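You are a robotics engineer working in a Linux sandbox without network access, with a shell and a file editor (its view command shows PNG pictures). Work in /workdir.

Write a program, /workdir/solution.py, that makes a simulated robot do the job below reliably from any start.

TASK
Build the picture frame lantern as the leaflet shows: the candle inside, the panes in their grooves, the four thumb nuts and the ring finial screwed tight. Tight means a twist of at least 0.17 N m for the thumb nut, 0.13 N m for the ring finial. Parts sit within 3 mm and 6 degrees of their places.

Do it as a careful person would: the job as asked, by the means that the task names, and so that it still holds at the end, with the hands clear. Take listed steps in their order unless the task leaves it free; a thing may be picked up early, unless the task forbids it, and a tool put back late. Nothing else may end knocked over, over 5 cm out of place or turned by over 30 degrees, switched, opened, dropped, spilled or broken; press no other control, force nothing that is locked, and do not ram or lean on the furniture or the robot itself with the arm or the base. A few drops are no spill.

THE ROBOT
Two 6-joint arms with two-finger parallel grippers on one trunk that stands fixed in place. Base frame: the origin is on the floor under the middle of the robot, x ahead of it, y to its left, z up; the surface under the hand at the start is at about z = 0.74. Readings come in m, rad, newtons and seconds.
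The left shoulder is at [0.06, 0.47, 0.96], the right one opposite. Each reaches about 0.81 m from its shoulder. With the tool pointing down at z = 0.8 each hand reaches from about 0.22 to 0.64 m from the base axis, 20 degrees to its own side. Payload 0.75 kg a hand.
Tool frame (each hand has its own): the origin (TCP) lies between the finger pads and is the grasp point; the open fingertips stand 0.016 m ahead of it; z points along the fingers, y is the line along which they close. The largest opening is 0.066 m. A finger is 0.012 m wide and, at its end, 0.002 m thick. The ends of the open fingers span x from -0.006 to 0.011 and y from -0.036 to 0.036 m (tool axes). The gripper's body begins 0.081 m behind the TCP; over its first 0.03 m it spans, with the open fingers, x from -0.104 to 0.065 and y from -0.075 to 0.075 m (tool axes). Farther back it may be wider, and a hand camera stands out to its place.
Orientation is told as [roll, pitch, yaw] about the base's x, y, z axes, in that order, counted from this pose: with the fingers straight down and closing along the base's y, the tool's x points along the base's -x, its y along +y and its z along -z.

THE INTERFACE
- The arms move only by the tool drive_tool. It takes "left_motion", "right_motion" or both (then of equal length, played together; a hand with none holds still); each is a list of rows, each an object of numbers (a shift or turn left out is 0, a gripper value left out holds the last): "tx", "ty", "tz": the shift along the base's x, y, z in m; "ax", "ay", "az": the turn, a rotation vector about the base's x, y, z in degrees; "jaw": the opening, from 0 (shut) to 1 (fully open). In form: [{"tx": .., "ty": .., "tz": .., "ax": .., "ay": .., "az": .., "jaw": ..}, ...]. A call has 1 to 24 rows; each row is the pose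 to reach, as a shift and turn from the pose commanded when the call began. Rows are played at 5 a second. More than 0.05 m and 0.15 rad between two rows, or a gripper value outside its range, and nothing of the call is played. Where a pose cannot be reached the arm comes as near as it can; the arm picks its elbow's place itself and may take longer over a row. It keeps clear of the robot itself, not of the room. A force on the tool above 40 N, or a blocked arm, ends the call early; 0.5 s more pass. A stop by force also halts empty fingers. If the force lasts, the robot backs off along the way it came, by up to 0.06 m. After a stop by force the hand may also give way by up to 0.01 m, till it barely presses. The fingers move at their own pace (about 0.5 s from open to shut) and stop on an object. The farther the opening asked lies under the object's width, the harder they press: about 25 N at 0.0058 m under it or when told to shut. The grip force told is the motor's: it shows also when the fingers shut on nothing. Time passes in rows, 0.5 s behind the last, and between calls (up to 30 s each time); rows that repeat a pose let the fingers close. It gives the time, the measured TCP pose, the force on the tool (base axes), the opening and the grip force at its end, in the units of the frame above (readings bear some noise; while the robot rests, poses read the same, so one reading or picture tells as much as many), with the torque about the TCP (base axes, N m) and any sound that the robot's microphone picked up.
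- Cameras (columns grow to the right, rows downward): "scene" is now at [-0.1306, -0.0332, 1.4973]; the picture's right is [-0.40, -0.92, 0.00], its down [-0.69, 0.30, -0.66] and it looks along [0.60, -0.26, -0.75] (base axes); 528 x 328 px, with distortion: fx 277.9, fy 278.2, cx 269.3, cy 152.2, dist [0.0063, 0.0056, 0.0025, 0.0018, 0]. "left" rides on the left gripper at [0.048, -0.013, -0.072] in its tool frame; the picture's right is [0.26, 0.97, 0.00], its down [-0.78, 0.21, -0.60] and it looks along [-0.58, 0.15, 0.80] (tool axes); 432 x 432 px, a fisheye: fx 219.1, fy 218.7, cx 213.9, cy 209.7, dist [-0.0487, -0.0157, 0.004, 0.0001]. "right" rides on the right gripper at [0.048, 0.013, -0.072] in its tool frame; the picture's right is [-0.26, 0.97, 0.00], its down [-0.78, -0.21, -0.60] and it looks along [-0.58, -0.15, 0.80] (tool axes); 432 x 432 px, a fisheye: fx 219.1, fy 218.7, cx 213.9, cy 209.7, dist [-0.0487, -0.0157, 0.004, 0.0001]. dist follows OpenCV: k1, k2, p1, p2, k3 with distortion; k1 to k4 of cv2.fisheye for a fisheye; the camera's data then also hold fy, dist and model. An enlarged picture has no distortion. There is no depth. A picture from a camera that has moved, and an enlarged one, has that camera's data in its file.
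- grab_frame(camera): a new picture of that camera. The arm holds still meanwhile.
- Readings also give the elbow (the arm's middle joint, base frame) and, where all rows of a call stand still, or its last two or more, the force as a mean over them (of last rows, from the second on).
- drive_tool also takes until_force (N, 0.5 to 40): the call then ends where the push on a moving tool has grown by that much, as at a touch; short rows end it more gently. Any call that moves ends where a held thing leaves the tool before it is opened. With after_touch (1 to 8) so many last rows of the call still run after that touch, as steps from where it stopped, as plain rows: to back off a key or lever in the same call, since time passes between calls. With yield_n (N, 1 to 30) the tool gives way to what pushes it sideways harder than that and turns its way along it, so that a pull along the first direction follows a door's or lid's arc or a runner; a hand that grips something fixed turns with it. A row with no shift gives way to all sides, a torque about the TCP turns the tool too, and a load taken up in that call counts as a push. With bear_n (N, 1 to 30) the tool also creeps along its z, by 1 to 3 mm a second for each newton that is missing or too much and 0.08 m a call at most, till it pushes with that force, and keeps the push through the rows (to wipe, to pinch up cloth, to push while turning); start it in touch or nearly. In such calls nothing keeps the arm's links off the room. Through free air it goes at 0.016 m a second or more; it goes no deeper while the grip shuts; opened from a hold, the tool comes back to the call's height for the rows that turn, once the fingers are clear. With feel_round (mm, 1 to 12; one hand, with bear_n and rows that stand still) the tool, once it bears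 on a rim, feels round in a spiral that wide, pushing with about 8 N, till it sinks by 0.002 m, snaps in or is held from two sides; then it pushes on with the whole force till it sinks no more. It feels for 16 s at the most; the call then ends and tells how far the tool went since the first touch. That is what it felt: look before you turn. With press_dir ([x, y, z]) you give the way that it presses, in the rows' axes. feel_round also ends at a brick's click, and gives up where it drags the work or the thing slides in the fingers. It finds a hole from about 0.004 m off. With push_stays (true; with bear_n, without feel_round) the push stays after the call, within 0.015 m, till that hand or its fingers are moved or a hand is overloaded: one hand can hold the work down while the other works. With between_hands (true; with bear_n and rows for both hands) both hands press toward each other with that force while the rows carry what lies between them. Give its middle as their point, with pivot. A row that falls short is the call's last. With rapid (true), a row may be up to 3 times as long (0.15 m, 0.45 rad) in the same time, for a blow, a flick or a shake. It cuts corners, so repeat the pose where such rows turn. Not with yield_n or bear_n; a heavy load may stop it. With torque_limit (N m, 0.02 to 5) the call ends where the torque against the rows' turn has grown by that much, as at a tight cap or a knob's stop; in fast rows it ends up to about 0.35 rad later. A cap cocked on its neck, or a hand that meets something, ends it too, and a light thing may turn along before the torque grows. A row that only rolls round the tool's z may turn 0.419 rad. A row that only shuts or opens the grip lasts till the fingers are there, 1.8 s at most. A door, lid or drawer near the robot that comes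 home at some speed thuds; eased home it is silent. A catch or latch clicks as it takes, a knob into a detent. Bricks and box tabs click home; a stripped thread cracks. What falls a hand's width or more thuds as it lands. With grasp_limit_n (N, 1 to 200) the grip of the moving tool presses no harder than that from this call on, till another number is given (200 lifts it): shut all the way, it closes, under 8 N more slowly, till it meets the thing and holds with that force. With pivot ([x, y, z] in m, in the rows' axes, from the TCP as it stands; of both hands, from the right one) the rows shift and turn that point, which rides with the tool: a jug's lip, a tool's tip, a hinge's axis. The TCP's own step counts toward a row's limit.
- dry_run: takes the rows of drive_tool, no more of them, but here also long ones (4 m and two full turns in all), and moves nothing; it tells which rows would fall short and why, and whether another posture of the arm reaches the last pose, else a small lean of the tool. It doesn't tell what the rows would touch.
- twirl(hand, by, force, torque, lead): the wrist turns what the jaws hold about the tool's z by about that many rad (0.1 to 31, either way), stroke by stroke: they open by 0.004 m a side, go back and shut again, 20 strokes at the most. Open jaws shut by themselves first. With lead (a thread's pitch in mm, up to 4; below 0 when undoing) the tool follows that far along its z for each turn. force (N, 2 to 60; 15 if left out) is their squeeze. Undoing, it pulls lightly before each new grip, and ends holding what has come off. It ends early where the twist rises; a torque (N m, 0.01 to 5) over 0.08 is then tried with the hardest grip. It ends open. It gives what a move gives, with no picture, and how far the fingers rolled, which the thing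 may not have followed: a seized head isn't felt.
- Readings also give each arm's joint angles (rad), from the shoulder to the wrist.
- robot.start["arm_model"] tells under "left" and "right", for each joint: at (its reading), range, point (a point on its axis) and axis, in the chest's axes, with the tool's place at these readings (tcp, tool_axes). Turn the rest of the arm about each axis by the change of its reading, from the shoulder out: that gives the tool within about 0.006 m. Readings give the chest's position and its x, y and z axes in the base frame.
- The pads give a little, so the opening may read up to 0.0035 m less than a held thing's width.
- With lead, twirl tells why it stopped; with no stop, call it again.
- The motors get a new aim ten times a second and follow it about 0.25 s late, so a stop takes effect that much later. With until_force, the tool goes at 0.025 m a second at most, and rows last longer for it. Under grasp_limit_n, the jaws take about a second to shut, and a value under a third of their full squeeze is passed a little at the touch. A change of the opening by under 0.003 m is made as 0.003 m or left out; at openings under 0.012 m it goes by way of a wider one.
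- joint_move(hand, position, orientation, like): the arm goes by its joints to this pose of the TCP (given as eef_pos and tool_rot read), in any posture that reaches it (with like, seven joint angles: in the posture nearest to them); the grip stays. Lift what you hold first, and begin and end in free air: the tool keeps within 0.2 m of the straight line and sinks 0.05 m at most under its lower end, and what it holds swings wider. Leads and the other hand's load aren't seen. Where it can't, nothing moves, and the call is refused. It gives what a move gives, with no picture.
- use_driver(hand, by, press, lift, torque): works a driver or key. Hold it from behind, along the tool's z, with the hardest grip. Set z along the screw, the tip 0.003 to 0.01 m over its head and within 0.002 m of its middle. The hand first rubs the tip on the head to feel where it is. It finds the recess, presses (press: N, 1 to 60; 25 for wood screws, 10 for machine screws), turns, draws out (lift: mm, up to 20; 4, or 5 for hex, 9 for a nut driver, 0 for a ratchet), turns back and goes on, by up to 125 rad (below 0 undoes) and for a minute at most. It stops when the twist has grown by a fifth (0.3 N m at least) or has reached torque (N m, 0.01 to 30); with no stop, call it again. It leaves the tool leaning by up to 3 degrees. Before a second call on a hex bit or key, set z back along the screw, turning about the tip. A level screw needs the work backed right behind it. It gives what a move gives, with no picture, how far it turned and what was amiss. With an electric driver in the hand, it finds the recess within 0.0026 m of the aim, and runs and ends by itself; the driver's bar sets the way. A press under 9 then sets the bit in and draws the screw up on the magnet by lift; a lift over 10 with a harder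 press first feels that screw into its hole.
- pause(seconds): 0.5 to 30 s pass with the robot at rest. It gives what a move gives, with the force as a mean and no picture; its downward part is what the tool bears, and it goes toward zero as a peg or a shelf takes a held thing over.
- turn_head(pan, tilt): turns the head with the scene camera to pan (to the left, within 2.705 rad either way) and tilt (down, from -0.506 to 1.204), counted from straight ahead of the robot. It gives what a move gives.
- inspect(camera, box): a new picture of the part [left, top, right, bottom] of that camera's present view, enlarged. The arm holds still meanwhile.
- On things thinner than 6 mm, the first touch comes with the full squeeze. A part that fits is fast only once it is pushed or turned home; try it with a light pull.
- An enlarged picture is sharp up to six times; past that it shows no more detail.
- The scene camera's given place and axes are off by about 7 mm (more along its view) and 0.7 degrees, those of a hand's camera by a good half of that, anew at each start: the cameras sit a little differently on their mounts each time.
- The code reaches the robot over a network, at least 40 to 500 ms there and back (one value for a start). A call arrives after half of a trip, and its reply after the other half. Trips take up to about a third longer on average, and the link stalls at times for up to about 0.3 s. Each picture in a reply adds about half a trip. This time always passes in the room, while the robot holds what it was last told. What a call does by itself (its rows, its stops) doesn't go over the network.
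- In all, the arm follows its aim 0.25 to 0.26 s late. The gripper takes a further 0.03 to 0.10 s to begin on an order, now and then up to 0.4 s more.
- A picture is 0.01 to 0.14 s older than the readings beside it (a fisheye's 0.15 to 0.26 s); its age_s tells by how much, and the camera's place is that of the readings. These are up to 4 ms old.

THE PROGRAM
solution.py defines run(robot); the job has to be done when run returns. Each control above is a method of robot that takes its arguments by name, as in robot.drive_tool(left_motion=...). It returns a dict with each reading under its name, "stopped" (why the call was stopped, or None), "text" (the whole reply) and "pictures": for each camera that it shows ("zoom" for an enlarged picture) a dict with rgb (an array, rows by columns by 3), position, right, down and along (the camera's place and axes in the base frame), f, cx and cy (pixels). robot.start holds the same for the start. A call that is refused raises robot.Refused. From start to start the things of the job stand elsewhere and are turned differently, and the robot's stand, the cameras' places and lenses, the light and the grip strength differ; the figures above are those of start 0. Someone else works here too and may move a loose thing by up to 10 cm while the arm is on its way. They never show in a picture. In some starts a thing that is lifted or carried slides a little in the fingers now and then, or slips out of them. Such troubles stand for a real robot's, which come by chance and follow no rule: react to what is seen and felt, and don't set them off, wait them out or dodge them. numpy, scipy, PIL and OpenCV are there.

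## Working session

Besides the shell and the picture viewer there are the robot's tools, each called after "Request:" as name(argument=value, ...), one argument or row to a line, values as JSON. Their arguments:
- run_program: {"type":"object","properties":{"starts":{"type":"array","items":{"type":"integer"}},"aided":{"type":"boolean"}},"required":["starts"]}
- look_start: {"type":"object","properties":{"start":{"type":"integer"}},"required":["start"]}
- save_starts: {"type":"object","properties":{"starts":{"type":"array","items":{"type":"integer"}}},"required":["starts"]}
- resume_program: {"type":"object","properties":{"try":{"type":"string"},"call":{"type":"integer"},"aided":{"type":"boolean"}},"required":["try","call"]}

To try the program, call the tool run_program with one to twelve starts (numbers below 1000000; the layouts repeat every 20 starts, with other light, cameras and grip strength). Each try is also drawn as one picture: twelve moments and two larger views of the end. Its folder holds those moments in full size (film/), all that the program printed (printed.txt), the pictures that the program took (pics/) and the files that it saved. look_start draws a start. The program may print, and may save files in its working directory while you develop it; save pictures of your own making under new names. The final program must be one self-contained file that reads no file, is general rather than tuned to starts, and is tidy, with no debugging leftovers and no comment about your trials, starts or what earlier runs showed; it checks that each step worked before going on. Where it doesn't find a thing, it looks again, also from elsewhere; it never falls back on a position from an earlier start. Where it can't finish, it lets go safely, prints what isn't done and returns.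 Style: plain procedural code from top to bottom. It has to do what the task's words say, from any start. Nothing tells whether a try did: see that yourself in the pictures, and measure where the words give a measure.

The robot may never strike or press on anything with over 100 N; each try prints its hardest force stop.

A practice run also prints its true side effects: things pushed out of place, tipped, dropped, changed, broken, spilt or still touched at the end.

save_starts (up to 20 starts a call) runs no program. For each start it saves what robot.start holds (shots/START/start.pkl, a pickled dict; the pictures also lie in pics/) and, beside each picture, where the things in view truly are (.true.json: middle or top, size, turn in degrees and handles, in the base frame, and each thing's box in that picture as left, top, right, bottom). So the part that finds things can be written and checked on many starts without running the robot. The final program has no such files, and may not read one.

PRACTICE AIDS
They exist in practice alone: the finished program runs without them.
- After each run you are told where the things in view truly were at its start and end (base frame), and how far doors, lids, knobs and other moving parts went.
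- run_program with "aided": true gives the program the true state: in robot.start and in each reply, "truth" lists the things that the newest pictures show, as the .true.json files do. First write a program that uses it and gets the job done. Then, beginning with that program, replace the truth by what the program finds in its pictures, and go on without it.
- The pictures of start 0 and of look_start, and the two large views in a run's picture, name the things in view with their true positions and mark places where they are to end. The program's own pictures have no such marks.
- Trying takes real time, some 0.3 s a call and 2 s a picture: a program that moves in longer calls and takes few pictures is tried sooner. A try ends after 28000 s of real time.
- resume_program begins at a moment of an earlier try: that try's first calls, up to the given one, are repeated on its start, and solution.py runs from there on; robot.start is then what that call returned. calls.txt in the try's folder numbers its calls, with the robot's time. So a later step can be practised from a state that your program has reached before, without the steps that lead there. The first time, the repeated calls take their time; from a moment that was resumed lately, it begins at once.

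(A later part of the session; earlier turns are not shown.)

```bash
cd /workdir; cat src/40_looks.py; cat dev/devtools.py dev/inject.py dev/r1.py dev/build.sh
```

```text
# ---------------------------------------------------------------- the scene camera

TABLE = 0.74


def box_around(view, points, least=0):
    """The part of a picture that holds the points, at least so many pixels wide."""
    pixels, size = project(view, points), np.array(view.rgb.shape[1::-1])
    half = np.maximum((np.ptp(pixels, axis=0) / size).max() * size, least * size / size[0]) / 2
    half = np.minimum(half, size / 2 - 2)
    middle = np.clip((pixels.min(0) + pixels.max(0)) / 2, half + 1, size - half - 1)
    return [int(value) for value in np.r_[middle - half, middle + half]]


def enlarge(camera, box):
    return make_view(command("inspect", camera=camera, box=box)["pictures"]["zoom"])


def mat_corners(view, height, spacing):
    """The corners of the largest blue patch on the table, or None."""
    x, y = np.meshgrid(np.arange(0.1, 0.9, spacing), np.arange(-0.9, 0.9, spacing))
    points = np.stack([x, y, np.full(x.shape, height)], -1)
    pixels = project(view, points)
    blue = is_blue(pick_pixels(cv2.GaussianBlur(view.rgb, (0, 0), 1.0), pixels)) & in_picture(view, pixels)
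    patches = ndimage.label(ndimage.binary_opening(ndimage.binary_closing(blue, iterations=2), iterations=2))[0]
    sizes = np.bincount(patches.ravel())[1:]
    if sizes.max(initial=0) * spacing ** 2 < 0.03:
        return None
    corners = cv2.boxPoints(cv2.minAreaRect(points[patches == sizes.argmax() + 1][:, :2].astype(np.float32)))
    return np.c_[corners, np.full(4, height)]


def panorama():
    """One sharp scene picture of the mat and what stands on it, put together from enlarged ones."""
    size, zoom = np.array(S.scene.rgb.shape[1::-1]), 1100 / S.scene.focal[0]
    rim = S.mat + 0.02 * unit(S.mat - S.mat.mean(0))
    spots = np.linspace(np.linspace(rim[0], rim[1], 30), np.linspace(rim[3], rim[2], 30), 30).reshape(-1, 3)
    pixels = np.clip(project(S.scene, np.r_[spots, spots + 0.15 * Z]), 4, size - 5)
    low, high, middle = pixels.min(0), pixels.max(0), pixels.mean(0)
    view = SimpleNamespace(**{**vars(S.scene), "focal": S.scene.focal * zoom, "centre": (S.scene.centre - low) * zoom})
    view.rgb = np.zeros((*((high - low) * zoom).astype(int)[::-1], 3), np.float32)
    half = size / zoom / 2
    cells = ((pixels - low) / (high - low + 1e-6) * np.ceil((high - low) / half / 2)).astype(int) @ [1, 100]
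    groups = [pixels[cells == cell] for cell in np.unique(cells)]
    for group in sorted(groups, key=lambda group: norm(group.mean(0) - middle)):
        at = np.clip(middle, group.max(0) - half, group.min(0) + half)
        tile = enlarge("scene", [int(value) for value in np.r_[at - half - 3, at + half + 4]])
        scale = view.focal / tile.focal
        warp = np.c_[np.diag(scale), view.centre - scale * tile.centre]
        rgb, cover = (cv2.warpAffine(image, warp, view.rgb.shape[1::-1], flags=cv2.INTER_CUBIC)
                      for image in (tile.rgb, np.pad(np.ones(np.array(tile.rgb.shape[:2]) - 4), 2)))
        both, fresh = (cover > 0.5) & (view.rgb[..., 2] > 0), (cover > 0.5) & (view.rgb[..., 2] == 0)
        gain = np.median(view.rgb[both] / rgb[both].clip(1), 0) if both.any() else 1
        view.rgb[fresh] = (gain * rgb[fresh]).clip(1)
    return view


def find_mat():
    """Turns the head to the mat and sets up the world frame on its grid; gives a picture of it."""
    for pan in (0.0, -0.6, 0.6):
        command("turn_head", pan=pan, tilt=0.95)
        S.scene = make_view(command("grab_frame", camera="scene")["pictures"]["scene"])
        S.mat = mat_corners(S.scene, TABLE, 4 * MM)
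        if S.mat is None:
            continue
        way = S.mat.mean(0) + 0.05 * Z - S.scene.pose[:3, 3]
        command("turn_head", pan=float(np.arctan2(way[1], way[0])), tilt=float(np.arctan2(-way[2], norm(way[:2]))))
        S.scene = make_view(command("grab_frame", camera="scene")["pictures"]["scene"])
        view = panorama()
        if level_on_grid(view):
            return view
    raise Trouble("the mat is not in sight")


def level_on_grid(view):
    sight, planes = grid_points(view, 1.0)
    lines = np.cross(planes @ view.pose[:3, :3].T, Z)
    S.grid = shift(z=TABLE) @ spin(np.angle(np.exp(4j * np.arctan2(lines[:, 1], lines[:, 0])).sum()) / 4)
    seen = fit_grid(sight, planes, view.focal[0], view.told, True)
    if seen is None:
        return False
    centre = S.mat.mean(0)
    told = view.told @ inverse(seen.pose)
    level = shift(*apply(told, centre)) @ spin(heading(told)) @ shift(*-centre)
    S.grid, S.scene.pose = level @ S.grid, level @ seen.pose
    view.pose = S.scene.pose
    S.mat = mat_corners(view, S.grid[2, 3], 2 * MM)
    return S.mat is not None


# ---------------------------------------------------------------- finding parts

def silhouette(view, form, pose):
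    mask = np.zeros(view.rgb.shape[:2], np.uint8)
    for hull in form.hulls:
        cv2.fillConvexPoly(mask, cv2.convexHull(project(view, apply(pose, hull)).round().astype(np.int32)), 1)
    return mask > 0


def colour_masks(view):
    """Where dark, brass and pale parts may be."""
    rgb = view.plain
    blue = is_blue(rgb)
    mat = np.median(rgb[blue], 0)
    dark = rgb.max(-1) < 0.5 * mat[2]
    brass = rgb[..., 2] / mat[2] < 0.6 * rgb[..., 1] / mat[1]
    return {"dark": dark & ~brass, "brass": brass, "pale": ~blue & ~ndimage.binary_erosion(dark, iterations=3)}


def edge_maps(view):
    """For eight directions, how surely an edge runs across it close to each pixel."""
    gx, gy = edge_slopes(view)
    angles = np.arange(8) * np.pi / 8
    sizes = [norm(gx * np.float32(np.cos(angle)) + gy * np.float32(np.sin(angle))) for angle in angles]
    contrast = (np.array(sizes) - np.roll(sizes, 4, 0)).clip(0) / (view.plain.mean(-1) + 40)
    return ndimage.gaussian_filter(contrast ** 2 / (contrast ** 2 + 0.04 ** 2), (0, 0.7, 0.7))


def nearest_pixels(view, points):
    pixels = project(view, points).round().astype(int)
    return pixels[..., 1].clip(0, view.rgb.shape[0] - 1), pixels[..., 0].clip(0, view.rgb.shape[1] - 1)


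def edge_spots(view, points, tangents):
    """Where edge samples lie in the edge maps."""
    along = project(view, points + MM * tangents) - project(view, points)
    direction = np.round(np.arctan2(along[..., 0], -along[..., 1]) * 8 / np.pi).astype(int) % 8
    return direction, *nearest_pixels(view, points)


def edge_score(view, maps, form, pose, shifts):
    """How well a shape's edges meet the picture's, for each of some small shifts."""
    seen, points, _ = visible_edges(view, form, pose, [])
    if len(points) < 12:
        return np.zeros(len(shifts))
    seen, points = seen[::len(points) // 100 + 1], points[::len(points) // 100 + 1]
    direction = edge_spots(view, points, form.edges[seen, 3:6] @ pose[:3, :3].T)[0]
    return maps[(direction, *nearest_pixels(view, points + shifts[:, None]))].mean(1)


def candidates(view, maps, coloured, part_kind, rest, spots):
    """Likely poses of a part that lies as in rest, as pairs of score and pose."""
    form, found = part_kind.racked, []
    period = part_kind.period if tilt(rest) < 0.1 else 2 * np.pi
    inner = np.random.default_rng(0).permutation(form.inner)[:32]
    allowed, fill = ndimage.binary_dilation(coloured, iterations=2), ndimage.gaussian_filter(coloured * 1.0, 0.8)
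    for yaw in np.arange(0, period + 1e-6, 3.5 * MM / form.radius):
        pose, places, misses = spin(yaw) @ rest, spots, np.zeros(len(spots), int)
        for number, point in enumerate(apply(pose, inner[:14])):
            misses = misses + ~allowed[nearest_pixels(view, places + point)]
            places, misses = places[misses <= number // 5], misses[misses <= number // 5]
        cells = np.floor(places[:, 0] / 0.1) * 100 + np.floor(places[:, 1] / 0.1)
        for cell in np.unique(cells):
            group = places[cells == cell]
            scores = edge_score(view, maps, form, shift(*group.mean(0)) @ pose, group - group.mean(0))
            scores *= fill[nearest_pixels(view, group[:, None] + apply(pose, inner))].mean(1)
            scores *= silhouette(view, form, shift(*group.mean(0)) @ pose).sum() ** 0.5
            for apart in (4 * MM, 15 * MM, 0):
                best = group[scores.argmax()]
                found.append((scores.max(), shift(*best) @ pose))
                scores = scores * (norm(group - best) > apart)
    return found


def search(view, part_kind, rests, parts):
    """Looks for parts of a kind all over the mat, apart from some known parts; gives the best fit or None."""
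    if not hasattr(view, "maps"):
        view.maps, view.masks = edge_maps(view), colour_masks(view)
    taken = np.zeros(view.rgb.shape[:2], bool)
    for part in parts:
        taken |= silhouette(view, part.kind.form, part.pose)
    coloured = view.masks[part_kind.colour] | taken
    maps = view.maps * ~ndimage.binary_dilation(taken, iterations=1)
    low, high = S.mat.min(0), S.mat.max(0)
    x, y = np.meshgrid(np.arange(low[0], high[0], 2 * MM), np.arange(low[1], high[1], 2 * MM))
    spots = np.c_[x.ravel(), y.ravel(), np.full(x.size, S.grid[2, 3])]
    found = [pair for rest in rests for pair in candidates(view, maps, coloured, part_kind, rest, spots)]
    guesses = []
    for _, pose in sorted(found, key=lambda pair: -pair[0]):
        if len(guesses) < 7 and all(norm(gap(pose, other)[:3]) > 4 * MM for other in guesses):
            guesses.append(pose)
    others = [(part.kind.form, part.pose, 1.5 * MM) for part in parts]
    fits = [fit_shape([(view, others)], part_kind.racked, pose, spread(2.5, 0.3, 0.6, 3)) for pose in guesses]
    for fit in fits:
        own = silhouette(view, part_kind.racked, fit.pose)
        fit.share *= np.sqrt((coloured & own & ~taken).sum() / max((own & ~taken).sum(), 0.7 * own.sum(), 1))
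        fit.area = own.sum()
    return max((fit for fit in fits if fit.share > 0.3), key=lambda fit: fit.share * fit.area ** 0.5, default=None)


def new_part(part_kind, pose, **state):
    S.parts.append(SimpleNamespace(**{"kind": part_kind, "pose": pose, "built": part_kind is BASE, "lost": False,
                                      "heights": [pose[2, 3]], **state}))


def known(*apart):
    """The parts whose places are known, apart from some."""
    return [part for part in S.parts if not part.lost and all(part is not other for other in apart)]


def find_rack(view, part):
    """Looks for the rack that a part comes on."""
    rack, others = part.kind.rack, [(other.kind.form, other.pose, 0.5 * MM) for other in known()]
    floor = shift(z=S.grid[2, 3] - part.pose[2, 3]) @ upright(part.pose)
    if rack is PEG:
        return new_part(PEG, floor)
    yaws = np.arange(0, rack.period - 1e-6, 15 * DEG if rack is CROSS else part.kind.period)
    fit = max((fit_shape([(view, others)], rack.form, floor @ spin(yaw), spread(3, 0.2, 0.2, 4)) for yaw in yaws),
              key=lambda fit: fit.share)
    note("rack", rack.name, fit.share, gap(fit.pose, floor) * 1000)
    if fit.share > 0.3:
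        new_part(rack, upright(fit.pose))


def survey(view):
    """Finds the parts of the kit and their racks. A part that is not found counts as lost."""
    S.parts = []
    for part_kind in KINDS:
        heights = np.unique([0, part_kind.raised])
        for _ in range(part_kind.count):
            fit = search(view, part_kind, [shift(z=part_kind.raised)], known())
            if fit is None:
                new_part(part_kind, shift(*S.mat.mean(0)), lost=True)
            else:
                note("found", part_kind.name, fit.share, fit.pose[:3, 3] * 1000, heading(fit.pose) / DEG)
                square = wrap(heading(fit.pose), part_kind.period or 2 * np.pi) - heading(fit.pose)
                new_part(part_kind, fit.pose @ spin(square), heights=S.grid[2, 3] + heights)
    for part in known():
        if part.kind.rack is not None:
            find_rack(view, part)


# ---------------------------------------------------------------- the hand cameras

GRID_BOX = [110, 25, 320, 235]


def hand_shapes(tool, opening, margin):
    fingers = [moved(pose, (pose[..., :3, 1].T * opening / 2).T) for pose in (tool, tool @ spin(np.pi))]
    return [(FINGER, pose, margin) for pose in fingers] + [(PALM, tool, margin)]


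def in_the_way(parts, own=None):
    """What may hide some parts from the scene camera, or from the camera of the arm own."""
    others = [(other.kind.form, other.pose, 0.5 * MM) for other in known(*parts)]
    for arm in S.arms:
        shapes = hand_shapes(tool_pose(arm), arm.opening, 1.0 * MM if arm is own else 3 * MM)
        others += shapes[:2] if arm is own else shapes
    return others


def hand_view(arm, box):
    view = enlarge(arm.name, box)
    view.pose = tool_pose(arm) @ camera_mount(arm)
    return view


def close_up(arm, points):
    """An enlarged picture of the points, from the arm's camera or, with no arm, from the scene camera."""
    if arm is None:
        view = enlarge("scene", box_around(S.scene, points, 88))
        view.pose = S.scene.pose
        return view
    arm.lens.pose = tool_pose(arm) @ camera_mount(arm)
    ahead = unit(points - arm.lens.pose[:3, 3]) @ arm.lens.pose[:3, 2] > 0.62
    return hand_view(arm, box_around(arm.lens, points[ahead], 72) if ahead.any() else GRID_BOX)


def read_grid(view, rough=False):
    points = grid_points(view)
    return fit_grid(*points, view.focal[0], view.pose, rough) or fit_grid(*points, view.focal[0], view.pose, True)


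def look(arm):
    """Corrects the joint readings by a picture of the grid; gives the picture."""
    view = hand_view(arm, GRID_BOX)
    seen = read_grid(view)
    if seen is not None:
        camera, slope, _ = camera_slopes(arm, arm.joints)
        weighted = slope.T @ seen.certainty
        total = weighted @ slope + np.eye(6) / (3 * ENCODER_NOISE) ** 2
        correction = np.linalg.solve(total, weighted @ gap(seen.pose, camera))
        note("look", correction * 1000, len(seen.miss), seen.miss.std() * 1000)
        if abs(correction).max() < 0.02:
            arm.correction = correction
            view.pose = tool_pose(arm) @ camera_mount(arm)
            view.seen = seen
    return view


def learn_from(arm, seen):
    arm.sightings.append((arm.joints.copy(), seen))
    calibrate(arm)
    arm.correction = np.zeros(6)
    for axis in (0, 1):
        lines, misses = seen.line[seen.axis == axis], seen.miss[seen.axis == axis]
        S.misprint[axis] += 0.4 * np.bincount(lines, misses, 200) / (np.bincount(lines, minlength=200) + 60)


def grid_cell(view):
    """The grid repeats: this gives the shift of the camera, by whole cells, at which the parts fit its picture."""
    cells = np.array([[x, y, 0] for x in range(-2, 3) for y in range(-2, 3)]) @ S.grid[:3, :3].T * GRID
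    near = np.array([[x, y, 0] for x in (-1, 0, 1) for y in (-1, 0, 1)]) * 0.7 * MM
    maps, votes = edge_maps(view), np.zeros(len(cells))
    for part in known():
        scores = edge_score(view, maps, part.kind.form, part.pose, (near - cells[:, None]).reshape(-1, 3))
        votes += scores.reshape(len(cells), -1).max(1) ** 2
    second, first = np.sort(votes)[-2:]
    note("cell", cells[votes.argmax()], first, second)
    return cells[votes.argmax()] if first > 1.3 * second else None


def park(arm):
    """Takes the hand to its own side, out of the scene camera's view of the mat."""
    move(arm, [reach(arm, shift(0.32, arm.pivots[0][1], 1.05) @ FINGERS_DOWN)])


def calibrate_arm(arm):
    """Looks at the mat from many poses."""
    middle, side = S.mat.mean(0), np.sign(arm.pivots[0][1])
    across = np.clip(side * np.array([0.08, 0.2, 0.32]), S.mat[:, 1].min() + 0.1, S.mat[:, 1].max() - 0.1)
    stops = [(1, 0, 0, 0), (0, 60, -20, -20), (2, 130, 25, -10), (1, 90, 0, 25), (0, 20, -10, -30), (2, -40, -25, 15),
             (1, -120, 25, -15), (0, -80, -25, -5), (2, -10, 5, -30), (1, 30, 20, 10), (0, -30, -15, -15)]
    for place, yaw, roll, pitch in stops:
        lean = frame(turn(np.array([-side * roll, pitch, 0]) * DEG) @ turn(yaw * DEG * Z))
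        joints = reach(arm, shift(middle[0], across[place], middle[2]) @ lean @ shift(z=0.25) @ FINGERS_DOWN)
        if joints is None:
            continue
        move(arm, [joints])
        view = hand_view(arm, GRID_BOX)
        seen = read_grid(view, True)
        if seen is None:
            continue
        view.pose = seen.pose
        cell = grid_cell(view)
        if cell is not None:
            seen.pose = shift(*cell) @ seen.pose
            note("cal", gap(seen.pose, camera_slopes(arm, arm.joints)[0]) * 1000, len(seen.miss))
            learn_from(arm, seen)
    note("calibration", arm.name, arm.calibration * 1000)
    if len(arm.sightings) < 5:
        raise Trouble(f"the {arm.name} camera does not make out the mat")


import pickle, time, os, re
np.set_printoptions(precision=2, suppress=True, linewidth=250)
_T0 = time.time(); _N = [0, 0.0, 0]
def note(*a):
    with open('log.txt', 'a') as f:
        print(f'[{_N[0]} {_N[1]:.0f}s]', *[round(float(x), 2) if isinstance(x, (float, np.floating)) else x for x in a], file=f)
_command = command
def command(name, **k):
    r = _command(name, **k); _N[0] += 1; _keep(name, k, r); _N[1] = r.get('time_s', _N[1])
    if name == 'twirl' or r.get('stopped') or 'sound' in r.get('text', '').lower() or 'out of reach' in r.get('text', ''): note('REPLY', name, [l for l in r['text'].split('\n') if not re.match('(left_|right_|chest|head|time_s)', l)])
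    return r
def shot(tag, views, form, pose, size=400):
    ims = []
    for view, others in views:
        _, p, _ = visible_edges(view, form, pose, others)
        allp = project(view, apply(pose, form.corners)); lo = np.maximum(allp.min(0) - 12, 0); hi = np.minimum(allp.max(0) + 12, view.rgb.shape[1::-1])
        if (hi - lo).min() < 10: lo, hi = np.zeros(2), np.array(view.rgb.shape[1::-1])
        k = size / (hi - lo).max(); M = np.c_[np.eye(2) * k, size / 2 - k * (lo + hi) / 2]
        im = cv2.warpAffine(view.rgb.clip(0, 255).astype(np.uint8), M, (size, size), flags=cv2.INTER_CUBIC)
        for u in project(view, p) * k + M[:, 2] if len(p) else []: cv2.circle(im, (int(u[0] * 16), int(u[1] * 16)), 16, (255, 0, 0), -1, cv2.LINE_AA, 4)
        ims.append(im)
    os.makedirs('shots', exist_ok=True); _N[2] += 1
    cv2.imwrite(f'shots/{_N[0]:04d}_{tag}.jpg'.replace(' ', '_'), np.concatenate(ims, 1)[..., ::-1])
class _P(pickle.Pickler):
    def persistent_id(self, o):
        for k in KINDS+[HOLDER,CROSS,BARS,PEG]:
            if o is k: return k.name
class _U(pickle.Unpickler):
    def persistent_load(self, n): return [k for k in KINDS+[HOLDER,CROSS,BARS,PEG] if k.name == n][0]
def checkpoint(tag):
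    _P(open(f'cp_{_N[0]:04d}_{tag}.pkl'.replace(' ', '_'), 'wb')).dump(({**{k: v for k, v in vars(S).items() if k not in ('robot','overview')}, '_steps':[st.part for st in LEAFLET]}, _N[0]))
def restore(path):
    d, n = _U(open(path, 'rb')).load(); vars(S).update(d); _N[0] = n
    for st,p in zip(LEAFLET,d['_steps']): st.part=p
_set_up = set_up
def set_up(robot):
    if not os.environ.get('REPLAY'): pickle.dump({k: v for k, v in robot.start.items() if k != 'truth'}, open('start.pkl', 'wb'))
    _set_up(robot)
def _keep(name, k, r):
    d = {a: b for a, b in r.items() if a not in ('pictures', 'truth', 'arm_model')}
    d['pictures'] = {c: {**p, 'rgb': cv2.imencode('.png', np.asarray(p['rgb'], np.uint8), [cv2.IMWRITE_PNG_COMPRESSION, 1])[1]} for c, p in (r.get('pictures') or {}).items()}
    if not os.environ.get('REPLAY'): pickle.dump((name, k, d), open('replies.pkl', 'ab'))
def _sag(arm, ways): pickle.dump((arm.name, _N[0], ways, arm.aim - arm.joints, arm.joints.copy(), arm.held and arm.held.kind.name), open('sag.pkl', 'ab'))
def keep_views(views, part):
    keep = [({k: (v.clip(0, 255).astype(np.uint8) if k == 'rgb' else v) for k, v in vars(one).items() if k in ('rgb', 'pose', 'told', 'focal', 'centre', 'fisheye')}, [(pose, margin) for _, pose, margin in others]) for one, others in views]
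    pickle.dump((keep, [i for i, p in enumerate(S.parts) if p is part][0]), open(f'hunt_{_N[0]:04d}.pkl', 'wb')); checkpoint('hunt')

_play = play; DROP_IN = [None]
def play(arm, aims, jaw, **options):
    """development only: opens the hand after so many carrying rows"""
    import inspect as _i
    carrying = arm.held is not None and DROP_IN[0] is not None and any(f.function in ('rise', 'travel') for f in _i.stack(0))
    if carrying and DROP_IN[0] >= len(aims): DROP_IN[0] -= len(aims)
    elif carrying:
        k, DROP_IN[0], start, rows = DROP_IN[0], None, forward(arm, arm.aim)[0], []
        for n, aim in enumerate((list(aims) + [aims[-1]] * 3)[:min(k + 3, 24)]):
            step = gap(forward(arm, aim)[0], start)
            rows.append(dict(zip(("tx", "ty", "tz", "ax", "ay", "az"), map(float, np.r_[step[:3], step[3:] / DEG]))))
            if n >= min(k, 21): rows[-1]['jaw'] = float(min((arm.width + 0.02) / OPEN, 1))
        command('drive_tool', **{arm.name + '_motion': rows}); arm.aim = arm.joints.copy()
        note('DROPPED', arm.held.kind.name, arm.held.pose[:3, 3] * 1000)
        lose_hold(arm)
    return _play(arm, aims, jaw, **options)
def ticket(name):
    os.makedirs('/tmp/tickets/' + name, exist_ok=True)
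    for n in range(999):
        try: os.mkdir(f'/tmp/tickets/{name}/{n}'); return n
        except FileExistsError: pass
exec(open('/workdir/dev/h0.py').read().split('_run = run')[0])
def ortho(p):
    l, _, r = np.linalg.svd(p[:3, :3]); return frame(l @ r, p[:3, 3])
def run(robot):
    restore('/workdir/runs/034_start24/cp_0958_step18.pkl'); S.robot = robot
    for p in S.parts: p.pose = ortho(p.pose)
    for step in LEAFLET[:18]: step.support = the(step.on)
    S.parts[0].pose[2, 3] = S.grid[2, 3]
    try: install(LEAFLET[18])
    except Trouble as e: note('TROUBLE', e)
    checkpoint('end'); withdraw(S.builder)
#!/bin/bash
# usage: build.sh [experiment file]
cd /workdir
cat src/*.py > solution.py
if [ -n "$1" ]; then cat dev/devtools.py "$1" >> solution.py; fi
python3 -c "import ast;ast.parse(open('/workdir/solution.py').read())"
python3 dev/undefined.py
```

```bash
cd /workdir; cat dev/lib.py dev/drop.py dev/t21.py dev/both.sh dev/dv2.py dev/sub.py; ls runs | tail -15; cat src/20_vision.py
```

```text
import sys,glob,json,pickle,time,re
from PIL import Image
import os
for f in sorted(glob.glob('/workdir/src/*.py')):
    exec(compile(open(f).read(),f,'exec'))
from plot import panel,sheet
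np.set_printoptions(precision=2,suppress=True,linewidth=170)
S.grid=shift(0.003,-0.007,0.746); S.misprint=np.zeros((2,200))
def load(path):
    c=json.load(open(path+'.json')); c={k:(np.array(v) if isinstance(v,list) else v) for k,v in c.items()}
    c['rgb']=np.array(Image.open(path+'.png').convert('RGB')); return make_view(c)
def overlay(view,items,scale=2,crop=None):
    im=cv2.resize(np.asarray(view.rgb).clip(0,255).astype(np.uint8),None,fx=scale,fy=scale,interpolation=cv2.INTER_CUBIC); allp=[]
    for it in items:
        form,pose,others=it[:3]; col=it[3] if len(it)>3 else (255,0,0)
        _,p,a=visible_edges(view,form,pose,others)
        if not len(p): continue
        uv=(project(view,p)+0.5)*scale-0.5; allp.append(uv)
        for u in uv: cv2.circle(im,(int(u[0]*16),int(u[1]*16)),14,col,-1,cv2.LINE_AA,4)
    if crop and allp:
        a=np.concatenate(allp); c=(a.min(0)+a.max(0))/2; r=(a.max(0)-a.min(0)).max()/2+15
        M=np.array([[crop/2/r,0,crop/2-c[0]*crop/2/r],[0,crop/2/r,crop/2-c[1]*crop/2/r]])
        im=cv2.warpAffine(np.asarray(view.rgb).clip(0,255).astype(np.uint8),M@np.array([[scale,0,(scale-1)/2],[0,scale,(scale-1)/2],[0,0,1]]),(crop,crop),flags=cv2.INTER_CUBIC)
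        for it,uv in zip([i for i in items],allp):
            for u in uv@M[:,:2].T+M[:,2]: cv2.circle(im,(int(u[0]*16),int(u[1]*16)),14,it[3] if len(it)>3 else (255,0,0),-1,cv2.LINE_AA,4)
    return im

def note(*a): print(*[round(float(x), 2) if isinstance(x, (float, np.floating)) else x for x in a])
def replies(run):
    f=open(f'/workdir/runs/{run}/replies.pkl','rb'); out=[]
    while True:
        try: out.append(pickle.load(f))
        except EOFError: return out
def picture(r):
    p=dict(list(r[2]['pictures'].values())[0]); p['rgb']=cv2.imdecode(p['rgb'],1); return p
class _U(pickle.Unpickler):
    def persistent_load(self, n): return [k for k in KINDS+[HOLDER,CROSS,BARS,PEG] if k.name == n][0]
def restore(path):
    d, n = _U(open(path, 'rb')).load(); vars(S).update(d); return n

def shot(*a,**k): pass
def _sag(*a): pass
def checkpoint(*a): pass
def resume(run,n,path=None):
    """state before call n+1 of a run (made by rp.py), with the following replies fed to command()"""
    run=os.path.basename(glob.glob('/workdir/runs/'+run+'*')[0])
    path=path or (glob.glob(f'/workdir/runs/{run}/cp_{n:04d}_*')+glob.glob(f'/tmp/cp/{run}/cp_{n:04d}_*'))[0]
    restore(path)
    for st,p in zip(LEAFLET,S._steps): st.part=p
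    it=iter(replies(run)[n:])
    class R:
        def __getattr__(s,call):
            def f(**k):
                r=next(it); assert r[0]==call,(r[0],call); d=dict(r[2]); d['pictures']={c:{**p,'rgb':cv2.imdecode(p['rgb'],1)} for c,p in d['pictures'].items()}; return d
            return f
    S.robot=R()
def keep_views(*a): pass
S.hunts=0
"""offline rigid-body drops among the known parts"""
from lib import *
import lib
H=1.5e-3; LOW=np.array([0.16,-0.70,0.73]); HIGH=np.array([0.70,0.40,0.96]); RAD=1.4e-3
def world(parts):
    dims=((HIGH-LOW)/H).astype(int); ids=np.zeros(dims,np.int16); dist=np.full(dims,127,np.int8); planes=[np.array([0,0,1,10.])]
    g=S.grid[2,3]; x0=S.mat[:,0].min(); x1=S.mat[:,0].max()
    mat=shape(block(S.mat/MM,(S.mat-0.016*Z)/MM))
    table=shape(slab(1000,2000,(g-0.03)*1000,(g-MAT)*1000,((x0-0.008)*1000+500,0)))
    lo=oblong(20,330,740,((x1+0.045)*1000,0)); board=shape([ConvexHull(np.r_[lo,lo+[35,0,230]])])
    for form,pose in [(p.kind.bulk,p.pose) for p in parts]+[(mat,np.eye(4)),(table,np.eye(4)),(board,np.eye(4))]:
        for hull,pl in zip(form.hulls,form.solids):
            n=pl[:,:3]@pose[:3,:3].T; w=np.c_[n,pl[:,3]-n@pose[:3,3]]; c=apply(pose,hull)
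            a=np.maximum(((c.min(0)-0.009-LOW)/H).astype(int),0); b=np.minimum(((c.max(0)+0.009-LOW)/H).astype(int)+1,dims)
            if (b<=a).any(): continue
            ax=[(LOW[k]+(np.arange(a[k],b[k])+0.5)*H).astype(np.float32) for k in range(3)]
            best=np.full(b-a,-9,np.float32); arg=np.zeros(b-a,np.int16)
            for i,q in enumerate(w.astype(np.float32)):
                d=q[0]*ax[0][:,None,None]+q[1]*ax[1][None,:,None]+(q[2]*ax[2]+q[3])[None,None]; m=d>best; best[m]=d[m]; arg[m]=i
            sl=tuple(slice(*ab) for ab in zip(a,b)); d=(best/1e-4).clip(-127,127).astype(np.int8); m=d<dist[sl]
            dist[sl][m]=d[m]; ids[sl][m]=arg[m]+len(planes); planes+=list(w)
    return ids,dist,np.array(planes)
def body(kind):
    pts=[]; vs=[]
    for h in kind.bulk.hulls:
        c=(h.min(0)+h.max(0))/2; half=np.ptp(h,axis=0)/2; s=np.maximum(half-RAD,1e-5)/half; hh=ConvexHull(h); v=c+(h-c)*s; vs.append(v[hh.vertices])
        for t in v[hh.simplices]:
            k=int(norm(t-np.roll(t,1,0)).max()/2e-3)+1; u,w=np.meshgrid(*[np.linspace(0,1,k+1)]*2); m=u+w<=1+1e-9
            pts.append(t[0]+u[m][:,None]*(t[1]-t[0])+w[m][:,None]*(t[2]-t[0]))
    pts=np.concatenate(pts); pts=pts[np.unique((pts/4e-3).round(),axis=0,return_index=True)[1]]
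    f=kind.bulk; r=np.random.default_rng(0).uniform(-1,1,(40000,3))*f.half+f.middle; r=r[inside(r,f,np.eye(4),0)]
    com=r.mean(0); r-=com; I=np.eye(3)*(r*r).sum(1).mean()-r.T@r/len(r)
    return np.r_[np.concatenate(vs),pts]-com,com,np.linalg.inv(I)
def drop(kind,poses,vel,env,mu=0.6,T=2.5,seed=0):
    ids,dist,planes=env; pts,com,Iinv=body(kind); N=len(poses); rng=np.random.default_rng(seed); dt=1e-3
    R=poses[:,:3,:3].copy(); p=poses[:,:3,3]+R@com; v=vel+rng.normal(size=(N,3))*0.02; w=rng.normal(size=(N,3))*0.7
    still=np.zeros(N,int); awake=np.ones(N,bool); dims=np.array(ids.shape)
    def cell(P): return tuple(((P-LOW)/H).astype(int).clip(0,dims-1).T)
    for it in range(int(T/dt)):
        if it%3==0:
            awake&=(still<150)&(p[:,2]>0.70); A=np.flatnonzero(awake)
            if not len(A): break
            P=pts@R[A].transpose(0,2,1)+p[A,None]; speed=norm(v[A])+norm(w[A])*kind.bulk.radius
            near=dist[cell(P.reshape(-1,3))].reshape(len(A),-1)*1e-4<(RAD+1.6e-3+3*dt*speed)[:,None]; near&=P[...,2]>LOW[2]
            b0,k0=np.nonzero(near); b0=A[b0]
        v[A,2]-=9.81*dt; r=np.einsum('nij,nj->ni',R[b0],pts[k0]); P=r+p[b0]; pl=planes[ids[cell(P)]]; n=pl[:,:3]; g=(n*P).sum(1)+pl[:,3]-RAD
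        want=np.where(g>0,-g/dt,np.minimum(-0.1*g/dt,0.02)); m=((v[b0]+np.cross(w[b0],r))*n).sum(1)<want+0.01+0.2*norm(v[b0])
        m=np.flatnonzero(m); cnt=np.bincount(b0[m],minlength=N); m=m[(rng.random(len(m))*cnt[b0[m]]<24)|(k0[m]<8)]
        b,r,n,want=b0[m],r[m],n[m],want[m]
        if len(b):
            Iw=R@Iinv@R.transpose(0,2,1); Ib=Iw[b]; rn=np.cross(r,n); kn=1+np.einsum('ni,nij,nj->n',rn,Ib,rn); J=np.zeros((len(b),3))
            for _ in range(6):
                u=v[b]+np.cross(w[b],r); un=(u*n).sum(1); ut=u-un[:,None]*n; rt=np.cross(r,unit(ut)); kt=1+np.einsum('ni,nij,nj->n',rt,Ib,rt)
                jn=(J*n).sum(1); act=(un<want)|(jn>0); share=1/np.maximum(np.bincount(b,act,N)[b]*0.75,1)
                jt=J-jn[:,None]*n-ut*(share/kt)[:,None]; jn=np.maximum(jn+(want-un)*share/kn,0)
                jt*=np.minimum(1,mu*jn/np.maximum(norm(jt),1e-12))[:,None]; d=jn[:,None]*n+jt-J; J+=d
                tq=np.cross(r,d); v+=np.stack([np.bincount(b,d[:,k],N) for k in range(3)],1)
                w+=np.einsum('nij,nj->ni',Iw,np.stack([np.bincount(b,tq[:,k],N) for k in range(3)],1))
            touch=np.unique(b); w[touch]*=0.999
        p[A]+=v[A]*dt; R[A]=turn(w[A]*dt)@R[A]
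        still[A]=np.where(norm(v[A])+norm(w[A])*kind.bulk.radius<0.012,still[A]+1,0)
    out=np.tile(np.eye(4),(N,1,1)); out[:,:3,:3]=R; out[:,:3,3]=p-R@com
    return out
def state(i,variant=None):
    """the state at the start of step i's carry; gives step, part, path of part poses"""
    import t20
    restore('/workdir/runs/038_start56/cp_0135_step1.pkl'); keep=lib.move,lib.note,lib.check_hold; lib.note=lib.check_hold=lambda *a:0
    cup=the(CUP); cup.built=False; cup.pose=shift(0.26,-0.04,S.grid[2,3]); base=the(BASE); base.pose=upright(base.pose)@spin(-np.pi/2); arm=S.builder
    the(CANDLE).pose=shift(0.26,0.09,S.grid[2,3])
    for k,step in enumerate(LEAFLET[:i+1]):
        step.support=the(step.on)
        part=min((p for p in S.parts if p.kind is step.kind and not p.built),key=lambda p:norm(p.pose[:3,3]-base.pose[:3,3])); part.pose=upright(part.pose)
        if k<i: part.pose=step.support.pose@step.pose; part.built=True
    if part.kind is CANDLE: part.pose=shift(0.26,-0.04,S.grid[2,3])
    while True:
        way=next_move(part,step)
        if way.rest is None: break
        t20.fpick(part,way); t20.fleave(way.arm,way.target,None)
    t20.fpick(part,way); arm.joints=reach(arm,way.source@way.grip); arm.opening=way.place.width; target=way.target
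    if step.twist: target=target@spin(reach(arm,target@arm.grip)[5]-UNWOUND)
    rec=[]; lib.move=lambda arm,path,*a,**k: rec.extend([arm.joints,*path])
    carry(arm,column(arm,target@arm.grip,step.entry+0.025)[-1]); lib.move,lib.note,lib.check_hold=keep
    P=np.array([tool_pose(arm,j)@inverse(arm.grip) for j in rec]); arm.held=None
    return step,part,P
def along(P,N,seed=0):
    st=np.array([gap(b,a) for a,b in zip(P,P[1:])]); dur=np.maximum(norm(st[:,:3])/0.03,norm(st[:,3:])/0.1)+1e-9; t=np.r_[0,np.cumsum(dur)]
    u=np.sort(np.random.default_rng(seed).uniform(0,t[-1],N)); k=np.searchsorted(t,u)-1
    return np.array([nudge(P[i],st[i]*(x-t[i])/dur[i]) for i,x in zip(k,u)]),st[k,:3]/dur[k,None]/0.2*0.8,u/t[-1]
if __name__=='__main__':
    out={}; exec(os.environ.get('V',''))
    for i in map(int,sys.argv[2:]):
        t=time.time(); step,part,P=state(i); env=world(known(part)); poses,vel,u=along(P,40)
        end=drop(part.kind,poses,vel,env); out[i]=(end,u)
        mid=np.array([apply(e,part.kind.form.middle) for e in end]); tl=np.array([tilt(e)/DEG for e in end]); low=np.array([lowest(part.kind.form,e) for e in end])-S.grid[2,3]
        print(i,part.kind.name,round(time.time()-t),'s  off',(mid[:,2]<0.72).sum(),'upright',(tl<3).sum(),'inverted',(tl>177).sum(),'side',(abs(tl-90)<3).sum(),'raised',(low>0.003).sum(),flush=True)
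        pickle.dump(out[i],open(f'/tmp/drops/{sys.argv[1]}_{i}.pkl','wb'))
from t20 import *
from drop import state,note
import collections
def judge(step,part,e):
    form=part.kind.form
    if apply(e,form.middle)[2]<0.72: return 'off',[]
    part.pose=flipped(form,e) if part.kind.reversible and e[2,2]<0 else e
    if is_level(part): part.pose=upright(part.pose)
    part.pose=shift(z=max((ground(apply(part.pose,form.corners))-apply(part.pose,form.corners)[:,2]).max(),0)*(apply(e,form.middle)[0]<0.55))@part.pose
    if is_seated(part,step): return 'seated',[]
    moves=[]
    for n in range(6):
        way=next_move(part,step)
        if way is None:
            return ('noroute' if takings(part,part.pose,False,0.03) or takings(part,part.pose,True,0.03) else 'nograsp')+'+'*n,moves
        moves.append(way)
        if way.rest is None: return ('skew' if moves[0].swings else 'ok')+str(n),moves
        fpick(part,way); fleave(way.arm,way.target,None)
    return 'loop',moves
if __name__=='__main__':
    tag=sys.argv[1]; exec(os.environ.get('V',''))
    for i in map(int,sys.argv[2:]):
        step,part,P=state(i); end,u=pickle.load(open(f'/tmp/drops/{tag}_{i}.pkl','rb')); t=time.time()
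        res=[judge(step,part,e) for e in end]
        pickle.dump([(r,[(m.arm.name,m.cost,m.source@m.tool,m.opening) for m in ms]) for r,ms in res],open(f'/tmp/drops/{tag}_{i}_res.pkl','wb'))
        print(i,part.kind.name,dict(sorted(collections.Counter(r for r,_ in res).items())),round(time.time()-t),'s',flush=True)
#!/bin/bash
# both.sh TAG "steps" "steps"
export OMP_NUM_THREADS=1; cd /workdir/dev
for k in 2 3; do (python3 drop.py $1 ${!k} >/tmp/d$k.txt 2>&1; timeout 540 python3 t21.py $1 ${!k} > /tmp/b$k.txt 2>&1) & done; wait; grep -h -A8 Trace /tmp/d?.txt; cat /tmp/b2.txt /tmp/b3.txt
from dv import *
ims=[]
for i in map(int,sys.argv[2:]):
    step,part,P=state(i); end,u=pickle.load(open(f'/tmp/drops/{sys.argv[1]}_{i}.pkl','rb')); res=pickle.load(open(f'/tmp/drops/{sys.argv[1]}_{i}_res.pkl','rb'))
    bad=[(k,e) for k,(e,(r,_)) in enumerate(zip(end,res)) if r.startswith('no') or r=='loop']
    print(i,part.kind.name,' '.join(f"{k}:{res[k][0][2]}t{tilt(e)/DEG:.0f}z{(apply(e,part.kind.form.middle)[2]-S.grid[2,3])*1000:.0f}" for k,e in bad))
    ims.append(topview(known(part),[(part.kind.form,e,colour(part.kind,e)) for k,e in bad],box=(0.24,0.66,-0.52,0.08),title=f'{i} {part.kind.name}',k=700))
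while len(ims)%3: ims.append(ims[0]*0)
Image.fromarray(np.concatenate([np.concatenate(ims[i:i+3],1) for i in range(0,len(ims),3)])).save('/tmp/dv.png')
def sub(path,a,b,count=1):
    path='/workdir/'+path; s=open(path).read(); assert a in s,(path,a); open(path,'w').write(s.replace(a,b,count))
def between(path,a,b,new):
    path='/workdir/'+path; s=open(path).read(); i=s.index(a); j=s.index(b,i) if b else len(s); open(path,'w').write(s[:i]+new+s[j:])
037_start43
037_start44
037_start45
037_start46
037_start47
037_start48
037_start49
037_start50
037_start51
038_start52
038_start53
038_start54
038_start55
038_start56
038_start57

# ---------------------------------------------------------------- pictures

GRID = 0.02


def make_view(picture):
    left, _, right = np.linalg.svd(np.stack([picture["right"], picture["down"], picture["along"]], 1))
    pose = frame(left @ right, picture["position"])
    return SimpleNamespace(
        rgb=np.asarray(picture["rgb"], np.float32), pose=pose, told=pose, slopes=None, seen=None,
        focal=np.array([picture["f"], picture.get("fy", picture["f"])]),
        centre=np.array([picture["cx"], picture["cy"]]),
        fisheye=picture["dist"] if picture.get("model") == "fisheye" else None)


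def project(view, points):
    local = (np.asarray(points) - view.pose[:3, 3]) @ view.pose[:3, :3]
    if view.fisheye is None:
        scale = 1 / np.maximum(local[..., 2], 1e-4)
    else:
        off_axis = norm(local[..., :2]) + 1e-12
        angle = np.arctan2(off_axis, local[..., 2])
        scale = angle * np.polyval([*view.fisheye[::-1], 1], angle ** 2) / off_axis
    return view.centre + view.focal * local[..., :2] * scale[..., None]


def rays(view, pixels):
    """Directions of the pixels of an undistorted picture, in the camera's axes."""
    flat = (pixels - view.centre) / view.focal
    return unit(np.concatenate([flat, np.ones_like(flat[..., :1])], -1))


def in_picture(view, pixels, border=4):
    return ((pixels > border) & (pixels < np.array(view.rgb.shape[1::-1]) - 1 - border)).all(-1)


def pick_pixels(image, pixels):
    flat = pixels.reshape(-1, 2).astype(np.float32)
    padded = np.r_[flat, np.zeros((256 - len(flat) % 256, 2), np.float32)].reshape(-1, 256, 2)
    values = cv2.remap(image, padded, None, cv2.INTER_LINEAR, borderMode=cv2.BORDER_REPLICATE)
    return values.reshape(-1, *image.shape[2:])[:len(flat)].reshape(pixels.shape[:-1] + image.shape[2:])


def is_blue(rgb):
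    return (rgb[..., 2] > 1.12 * rgb[..., 0] + 5) & (rgb[..., 2] > 60)


def grid_points(view, blur=1.3):
    """Points on the mat's lines: their rays, and the normals of the planes that hold the lines."""
    light = np.log(view.rgb @ np.float32([0.6, 0.4, 0]) + 10)
    gx, gy, xx, xy, yy = (ndimage.gaussian_filter(light, blur, order=order)
                          for order in ((0, 1), (1, 0), (0, 2), (1, 1), (2, 0)))
    mean, half = (xx + yy) / 2, np.hypot((xx - yy) / 2, xy)
    angle = 0.5 * np.arctan2(2 * xy, xx - yy) + np.pi / 2
    across = np.stack([np.cos(angle), np.sin(angle)], -1)
    crest = across * ((gx * across[..., 0] + gy * across[..., 1]) / np.maximum(half - mean, 1e-9))[..., None]
    smooth = cv2.GaussianBlur(view.rgb, (0, 0), 1.0)
    level = np.exp(ndimage.gaussian_filter(light, 3))
    grain = np.percentile(np.r_[(half * level)[is_blue(smooth)], 0], 25) / level
    ridge = (half - mean > np.maximum(0.012 / blur ** 2, 9 * grain)) & (abs(mean + half) < 0.35 * (half - mean))
    ridge &= (abs(crest) < 0.5).all(-1)
    pixels, across = np.argwhere(ridge)[:, ::-1] + crest[ridge], across[ridge]
    one, other = (pick_pixels(smooth, pixels + across * side * 3.5 * blur) for side in (1, -1))
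    keep = is_blue(one) & is_blue(other) & in_picture(view, pixels)
    keep &= abs(np.log((one[:, 0] + 10) / (other[:, 0] + 10))) < 0.15
    pixels, across = pixels[keep], across[keep]
    sight = rays(view, pixels)
    return sight, unit(np.cross(sight, rays(view, pixels + across[:, ::-1] * [1, -1])))


def lock_on_grid(sight, planes, pose):
    """A first camera pose in the grid's frame, from the lines' directions and their spacing."""
    rotation, position = pose[:3, :3], pose[:3, 3].copy()
    for scale in (0.2, 0.15, 0.1, 0.06, 0.04, 0.03, 0.03):
        normals = planes @ rotation.T
        line = np.eye(3)[abs(normals[:, :2]).argmin(1)]
        miss, slope = (normals * line).sum(1), np.cross(normals, line)
        weighted = slope.T / (1 + (miss / scale) ** 2) ** 2
        rotation = turn(-np.linalg.solve(weighted @ slope + 1e-3 * np.eye(3), weighted @ miss)) @ rotation
    down = sight @ rotation.T
    heights = position[2] + np.arange(-0.03, 0.03, 0.0005)
    runs = [(down[:, axis] / -down[:, 2])[line[:, axis] == 0] for axis in (0, 1)]
    waves = np.stack([np.exp(2j * np.pi / GRID * np.outer(heights, run[::2])).sum(1) for run in runs], 1)
    best = abs(waves).sum(1).argmax()
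    position[:2] += wrap(-np.angle(waves[best]) * GRID / (2 * np.pi) - position[:2], GRID)
    position[2] = heights[best]
    return frame(rotation, position)


def fit_grid(sight, planes, focal, guess, rough):
    """The camera pose that the mat's grid gives, the one nearest to guess, or None."""
    start = inverse(S.grid) @ guess
    steep = (sight @ start[:3, :3].T)[:, 2] < -0.25
    sight, planes = sight[steep], planes[steep]
    if len(sight) < 300:
        return None
    pose = lock_on_grid(sight, planes, start) if rough else start
    lie = abs(planes @ pose[:3, :3].T)[:, :2]
    straight = lie.min(1) < 0.12
    sight, axis = sight[straight], lie.argmax(1)[straight]
    rows = np.arange(len(axis))
    if min(axis.sum(), len(axis) - axis.sum()) < 100:
        return None
    for scale in (12, 8, 6, 4, 3, 2, 1.5, 1, 1, 1):
        down = sight @ pose[:3, :3].T
        reach = down * (pose[2, 3] / -down[:, 2])[:, None]
        place = (pose[:3, 3] + reach)[rows, axis]
        line = np.round(place / GRID).astype(int)
        miss = place - line * GRID - S.misprint[axis, line % 200]
        slope = np.eye(3)[axis]
        slope[:, 2] = -down[rows, axis] / down[:, 2]
        noise = np.hypot(0.5 * norm(reach) * norm(slope) / focal, 0.15 * MM)
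        slope = np.c_[slope, np.cross(reach, slope)]
        weighted = slope.T / (1 + (miss / noise / scale) ** 2) ** 2 / noise ** 2
        certainty = weighted @ slope + np.eye(6)
        pose = nudge(pose, -np.linalg.solve(certainty, weighted @ miss))
        pose[:2, 3] = start[:2, 3] + wrap(pose[:2, 3] - start[:2, 3], GRID)
    good = abs(miss) < 2 * noise
    if good.mean() < 0.7:
        return None
    axes = np.kron(np.eye(2), S.grid[:3, :3])
    return SimpleNamespace(pose=S.grid @ pose, certainty=axes @ certainty @ axes.T / 10,
                           axis=axis[good], line=line[good] % 200, miss=miss[good])


def edge_slopes(view):
    """The picture without the mat's lines, and its colour gradients."""
    if view.slopes is None:
        width = 2 * int(1.0 * MM * view.focal[0] / (view.pose[2, 3] - S.grid[2, 3]) + 2) + 1
        opened = cv2.morphologyEx(view.rgb, cv2.MORPH_OPEN, np.ones((width, width), np.uint8))
        printed = is_blue(opened) & (view.rgb[..., 2] > 0.97 * view.rgb[..., 0])
        view.plain = cv2.GaussianBlur(np.where(printed[..., None], opened, view.rgb), (0, 0), 0.8)
        view.slopes = [cv2.Scharr(view.plain, -1, *order, scale=1 / 32) for order in ((1, 0), (0, 1))]
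    return view.slopes


def blocked(points, eye, form, pose, margin):
    """Which of the points a shape, grown by margin, hides from the eye."""
    hidden = np.zeros(len(points), bool)
    eye, points = apply(inverse(pose), eye), apply(inverse(pose), points)
    near = np.flatnonzero(norm(np.cross(unit(points - eye), form.middle - eye)) < form.radius + 2 * abs(margin))
    for planes in form.solids if len(near) else []:
        at_eye = planes[:, :3] @ eye + planes[:, 3] - margin
        at_point = points[near] @ planes[:, :3].T + planes[:, 3] - margin
        crossing = at_eye / np.where(abs(at_eye - at_point) < 1e-12, 1e-12, at_eye - at_point)
        enter = np.where(at_eye > 0, np.where(at_point < 0, crossing, 2), 0).max(1)
        leave = np.where((at_eye <= 0) & (at_point > 0), crossing, 1).min(1)
        hidden[near] |= enter < leave
    return hidden


def visible_edges(view, form, pose, others):
    """The edge samples in sight: their indices, points and the directions across them."""
    eye = view.pose[:3, 3]
    points, tangents = apply(pose, form.edges[:, :3]), form.edges[:, 3:6] @ pose[:3, :3].T
    sideways = np.cross(tangents, unit(points - eye))
    across, radius = unit(sideways), form.edges[:, 6:]
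    sine = radius / norm(np.cross(points - eye, tangents))[:, None].clip(1e-6)
    sine = sine.clip(-1, 1)
    points = points + radius * (across * np.sqrt(1 - sine ** 2) + np.cross(tangents, across) * sine)
    seen = (norm(sideways) > 0.2) & in_picture(view, project(view, points))
    seen &= ~blocked(points, eye, form, pose, -0.15 * MM)
    for other, place, margin in others:
        seen[seen] = ~blocked(points[seen], eye, other, place, margin)
    return np.flatnonzero(seen), points[seen], across[seen]


def edge_peaks(view, points, across, reach, count=6):
    """The picture's strongest edges across each sample: their offsets, strengths and a pixel's size."""
    pixels = project(view, points)
    normal = (project(view, points + 1e-4 * across) - pixels) / 1e-4
    tangent = unit(project(view, points + 1e-4 * np.cross(across, unit(points - view.pose[:3, 3]))) - pixels)
    square = tangent[:, ::-1] * [1, -1]
    pixel = 1 / abs((normal * square).sum(1))
    step = max(0.5 * np.median(pixel), reach / 150)
    offsets = np.arange(-int(reach / step) - 4, int(reach / step) + 5) * step
    spots = pixels[:, None] + normal[:, None] * offsets[:, None]
    gx, gy = (pick_pixels(slope, spots) for slope in edge_slopes(view))
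    crosswise, lengthwise = (norm(gx * way[:, None, :1] + gy * way[:, None, 1:]) for way in (square, tangent))
    before, middle, after = crosswise[:, :-2], crosswise[:, 1:-1], crosswise[:, 2:]
    contrast = (crosswise - lengthwise).clip(0) / (pick_pixels(view.plain, spots).mean(-1) + 40)
    strength = np.where((middle > before) & (middle >= after), contrast[:, 1:-1], 0)
    strength *= in_picture(view, spots[:, 1:-1], 2)
    exact = offsets[1:-1] + step * (after - before) / (2 * (2 * middle - before - after)).clip(1e-6)
    best = np.argsort(-strength, 1)[:, :count]
    strength = np.take_along_axis(strength, best, 1)
    found = np.where(strength > 0, np.take_along_axis(exact, best, 1), 1.0)
    return found, strength ** 2 / (strength ** 2 + 0.04 ** 2), pixel


def match_edges(slope, found, strength, pixel, certainty, centre, starts, widths):
    """Improves many trial steps at once; gives the best step and how well each sample matches."""
    steps = starts
    for width in widths:
        scale = np.hypot(width, 0.7 * pixel)
        miss = found - (steps @ slope.T)[..., None]
        match = strength * np.exp(-0.5 * (miss / scale[:, None]) ** 2)
        miss = np.take_along_axis(miss, match.argmax(-1)[..., None], -1)[..., 0]
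        match = match.max(-1)
        score = match.sum(1) - ((steps - centre) @ certainty * (steps - centre)).sum(1)
        keep = np.argsort(-score)[:max(1, min(len(steps) // 2, 60))]
        steps, miss, match = steps[keep], miss[keep], match[keep]
        weighted = slope.T * (match / scale ** 2 / 4)[:, None]
        total = weighted @ slope + certainty
        pull = weighted @ miss[..., None] + ((centre - steps) @ certainty)[..., None]
        steps = steps + np.linalg.solve(total, pull)[..., 0]
    return steps[0], match[0]


def fit_shape(views, form, guess, doubt, about=None):
    """Fits a shape's edges to pictures. views: pairs of a view and what may hide the shape in it.

    doubt: the standard deviations of guess, in the frame about or else at the shape's middle.
    The result holds the pose and the share of the edges that were matched, also for each view.
    """
    about = shift(*apply(guess, form.middle)) if about is None else about
    axes, offset = np.kron(np.eye(2), about[:3, :3]), inverse(about) @ guess
    pose, certainty = about, axes @ np.diag(1 / doubt ** 2) @ axes.T
    chance = np.random.default_rng(0)
    lever = norm(apply(offset, form.corners)).max()
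    wide = max(doubt[:3].max(), doubt[3:].max() * lever / 2, 0.5 * MM)
    for search, reach in ((True, 3 * wide), (wide > 2 * MM, 2.5 * MM), (False, 1.2 * MM)):
        parts, owner = [], []
        for number, (view, others) in enumerate(views):
            _, points, across = visible_edges(view, form, pose @ offset, others)
            if len(points):
                slope = np.c_[across, np.cross(points - pose[:3, 3], across)]
                parts.append((slope, *edge_peaks(view, points, across, reach)))
                owner += [number] * len(points)
        if len(owner) < 12:
            return SimpleNamespace(pose=guess, share=0.0, shares=np.zeros(len(views)), count=0)
        starts, widths = np.zeros((1, 6)), np.array([4, 3, 2, 1.5, 1, 1]) * 0.1 * MM
        if search:
            size = 1.0 if reach > 2.5 * MM else 0.8 * MM / wide
            starts = np.r_[starts, chance.normal(size=(500 if wide > MM else 100, 6)) * doubt * size @ axes.T]
            widths = np.geomspace(max(0.4 * wide * size, 0.4 * MM), 0.2 * MM, 9)
        step, match = match_edges(*map(np.concatenate, zip(*parts)), certainty, gap(about, pose), starts, widths)
        pose = nudge(pose, step)
    shares = np.bincount(owner, match, len(views)) / np.bincount(owner, minlength=len(views)).clip(8)
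    return SimpleNamespace(pose=pose @ offset, share=match.mean(), shares=shares, count=len(match))
```

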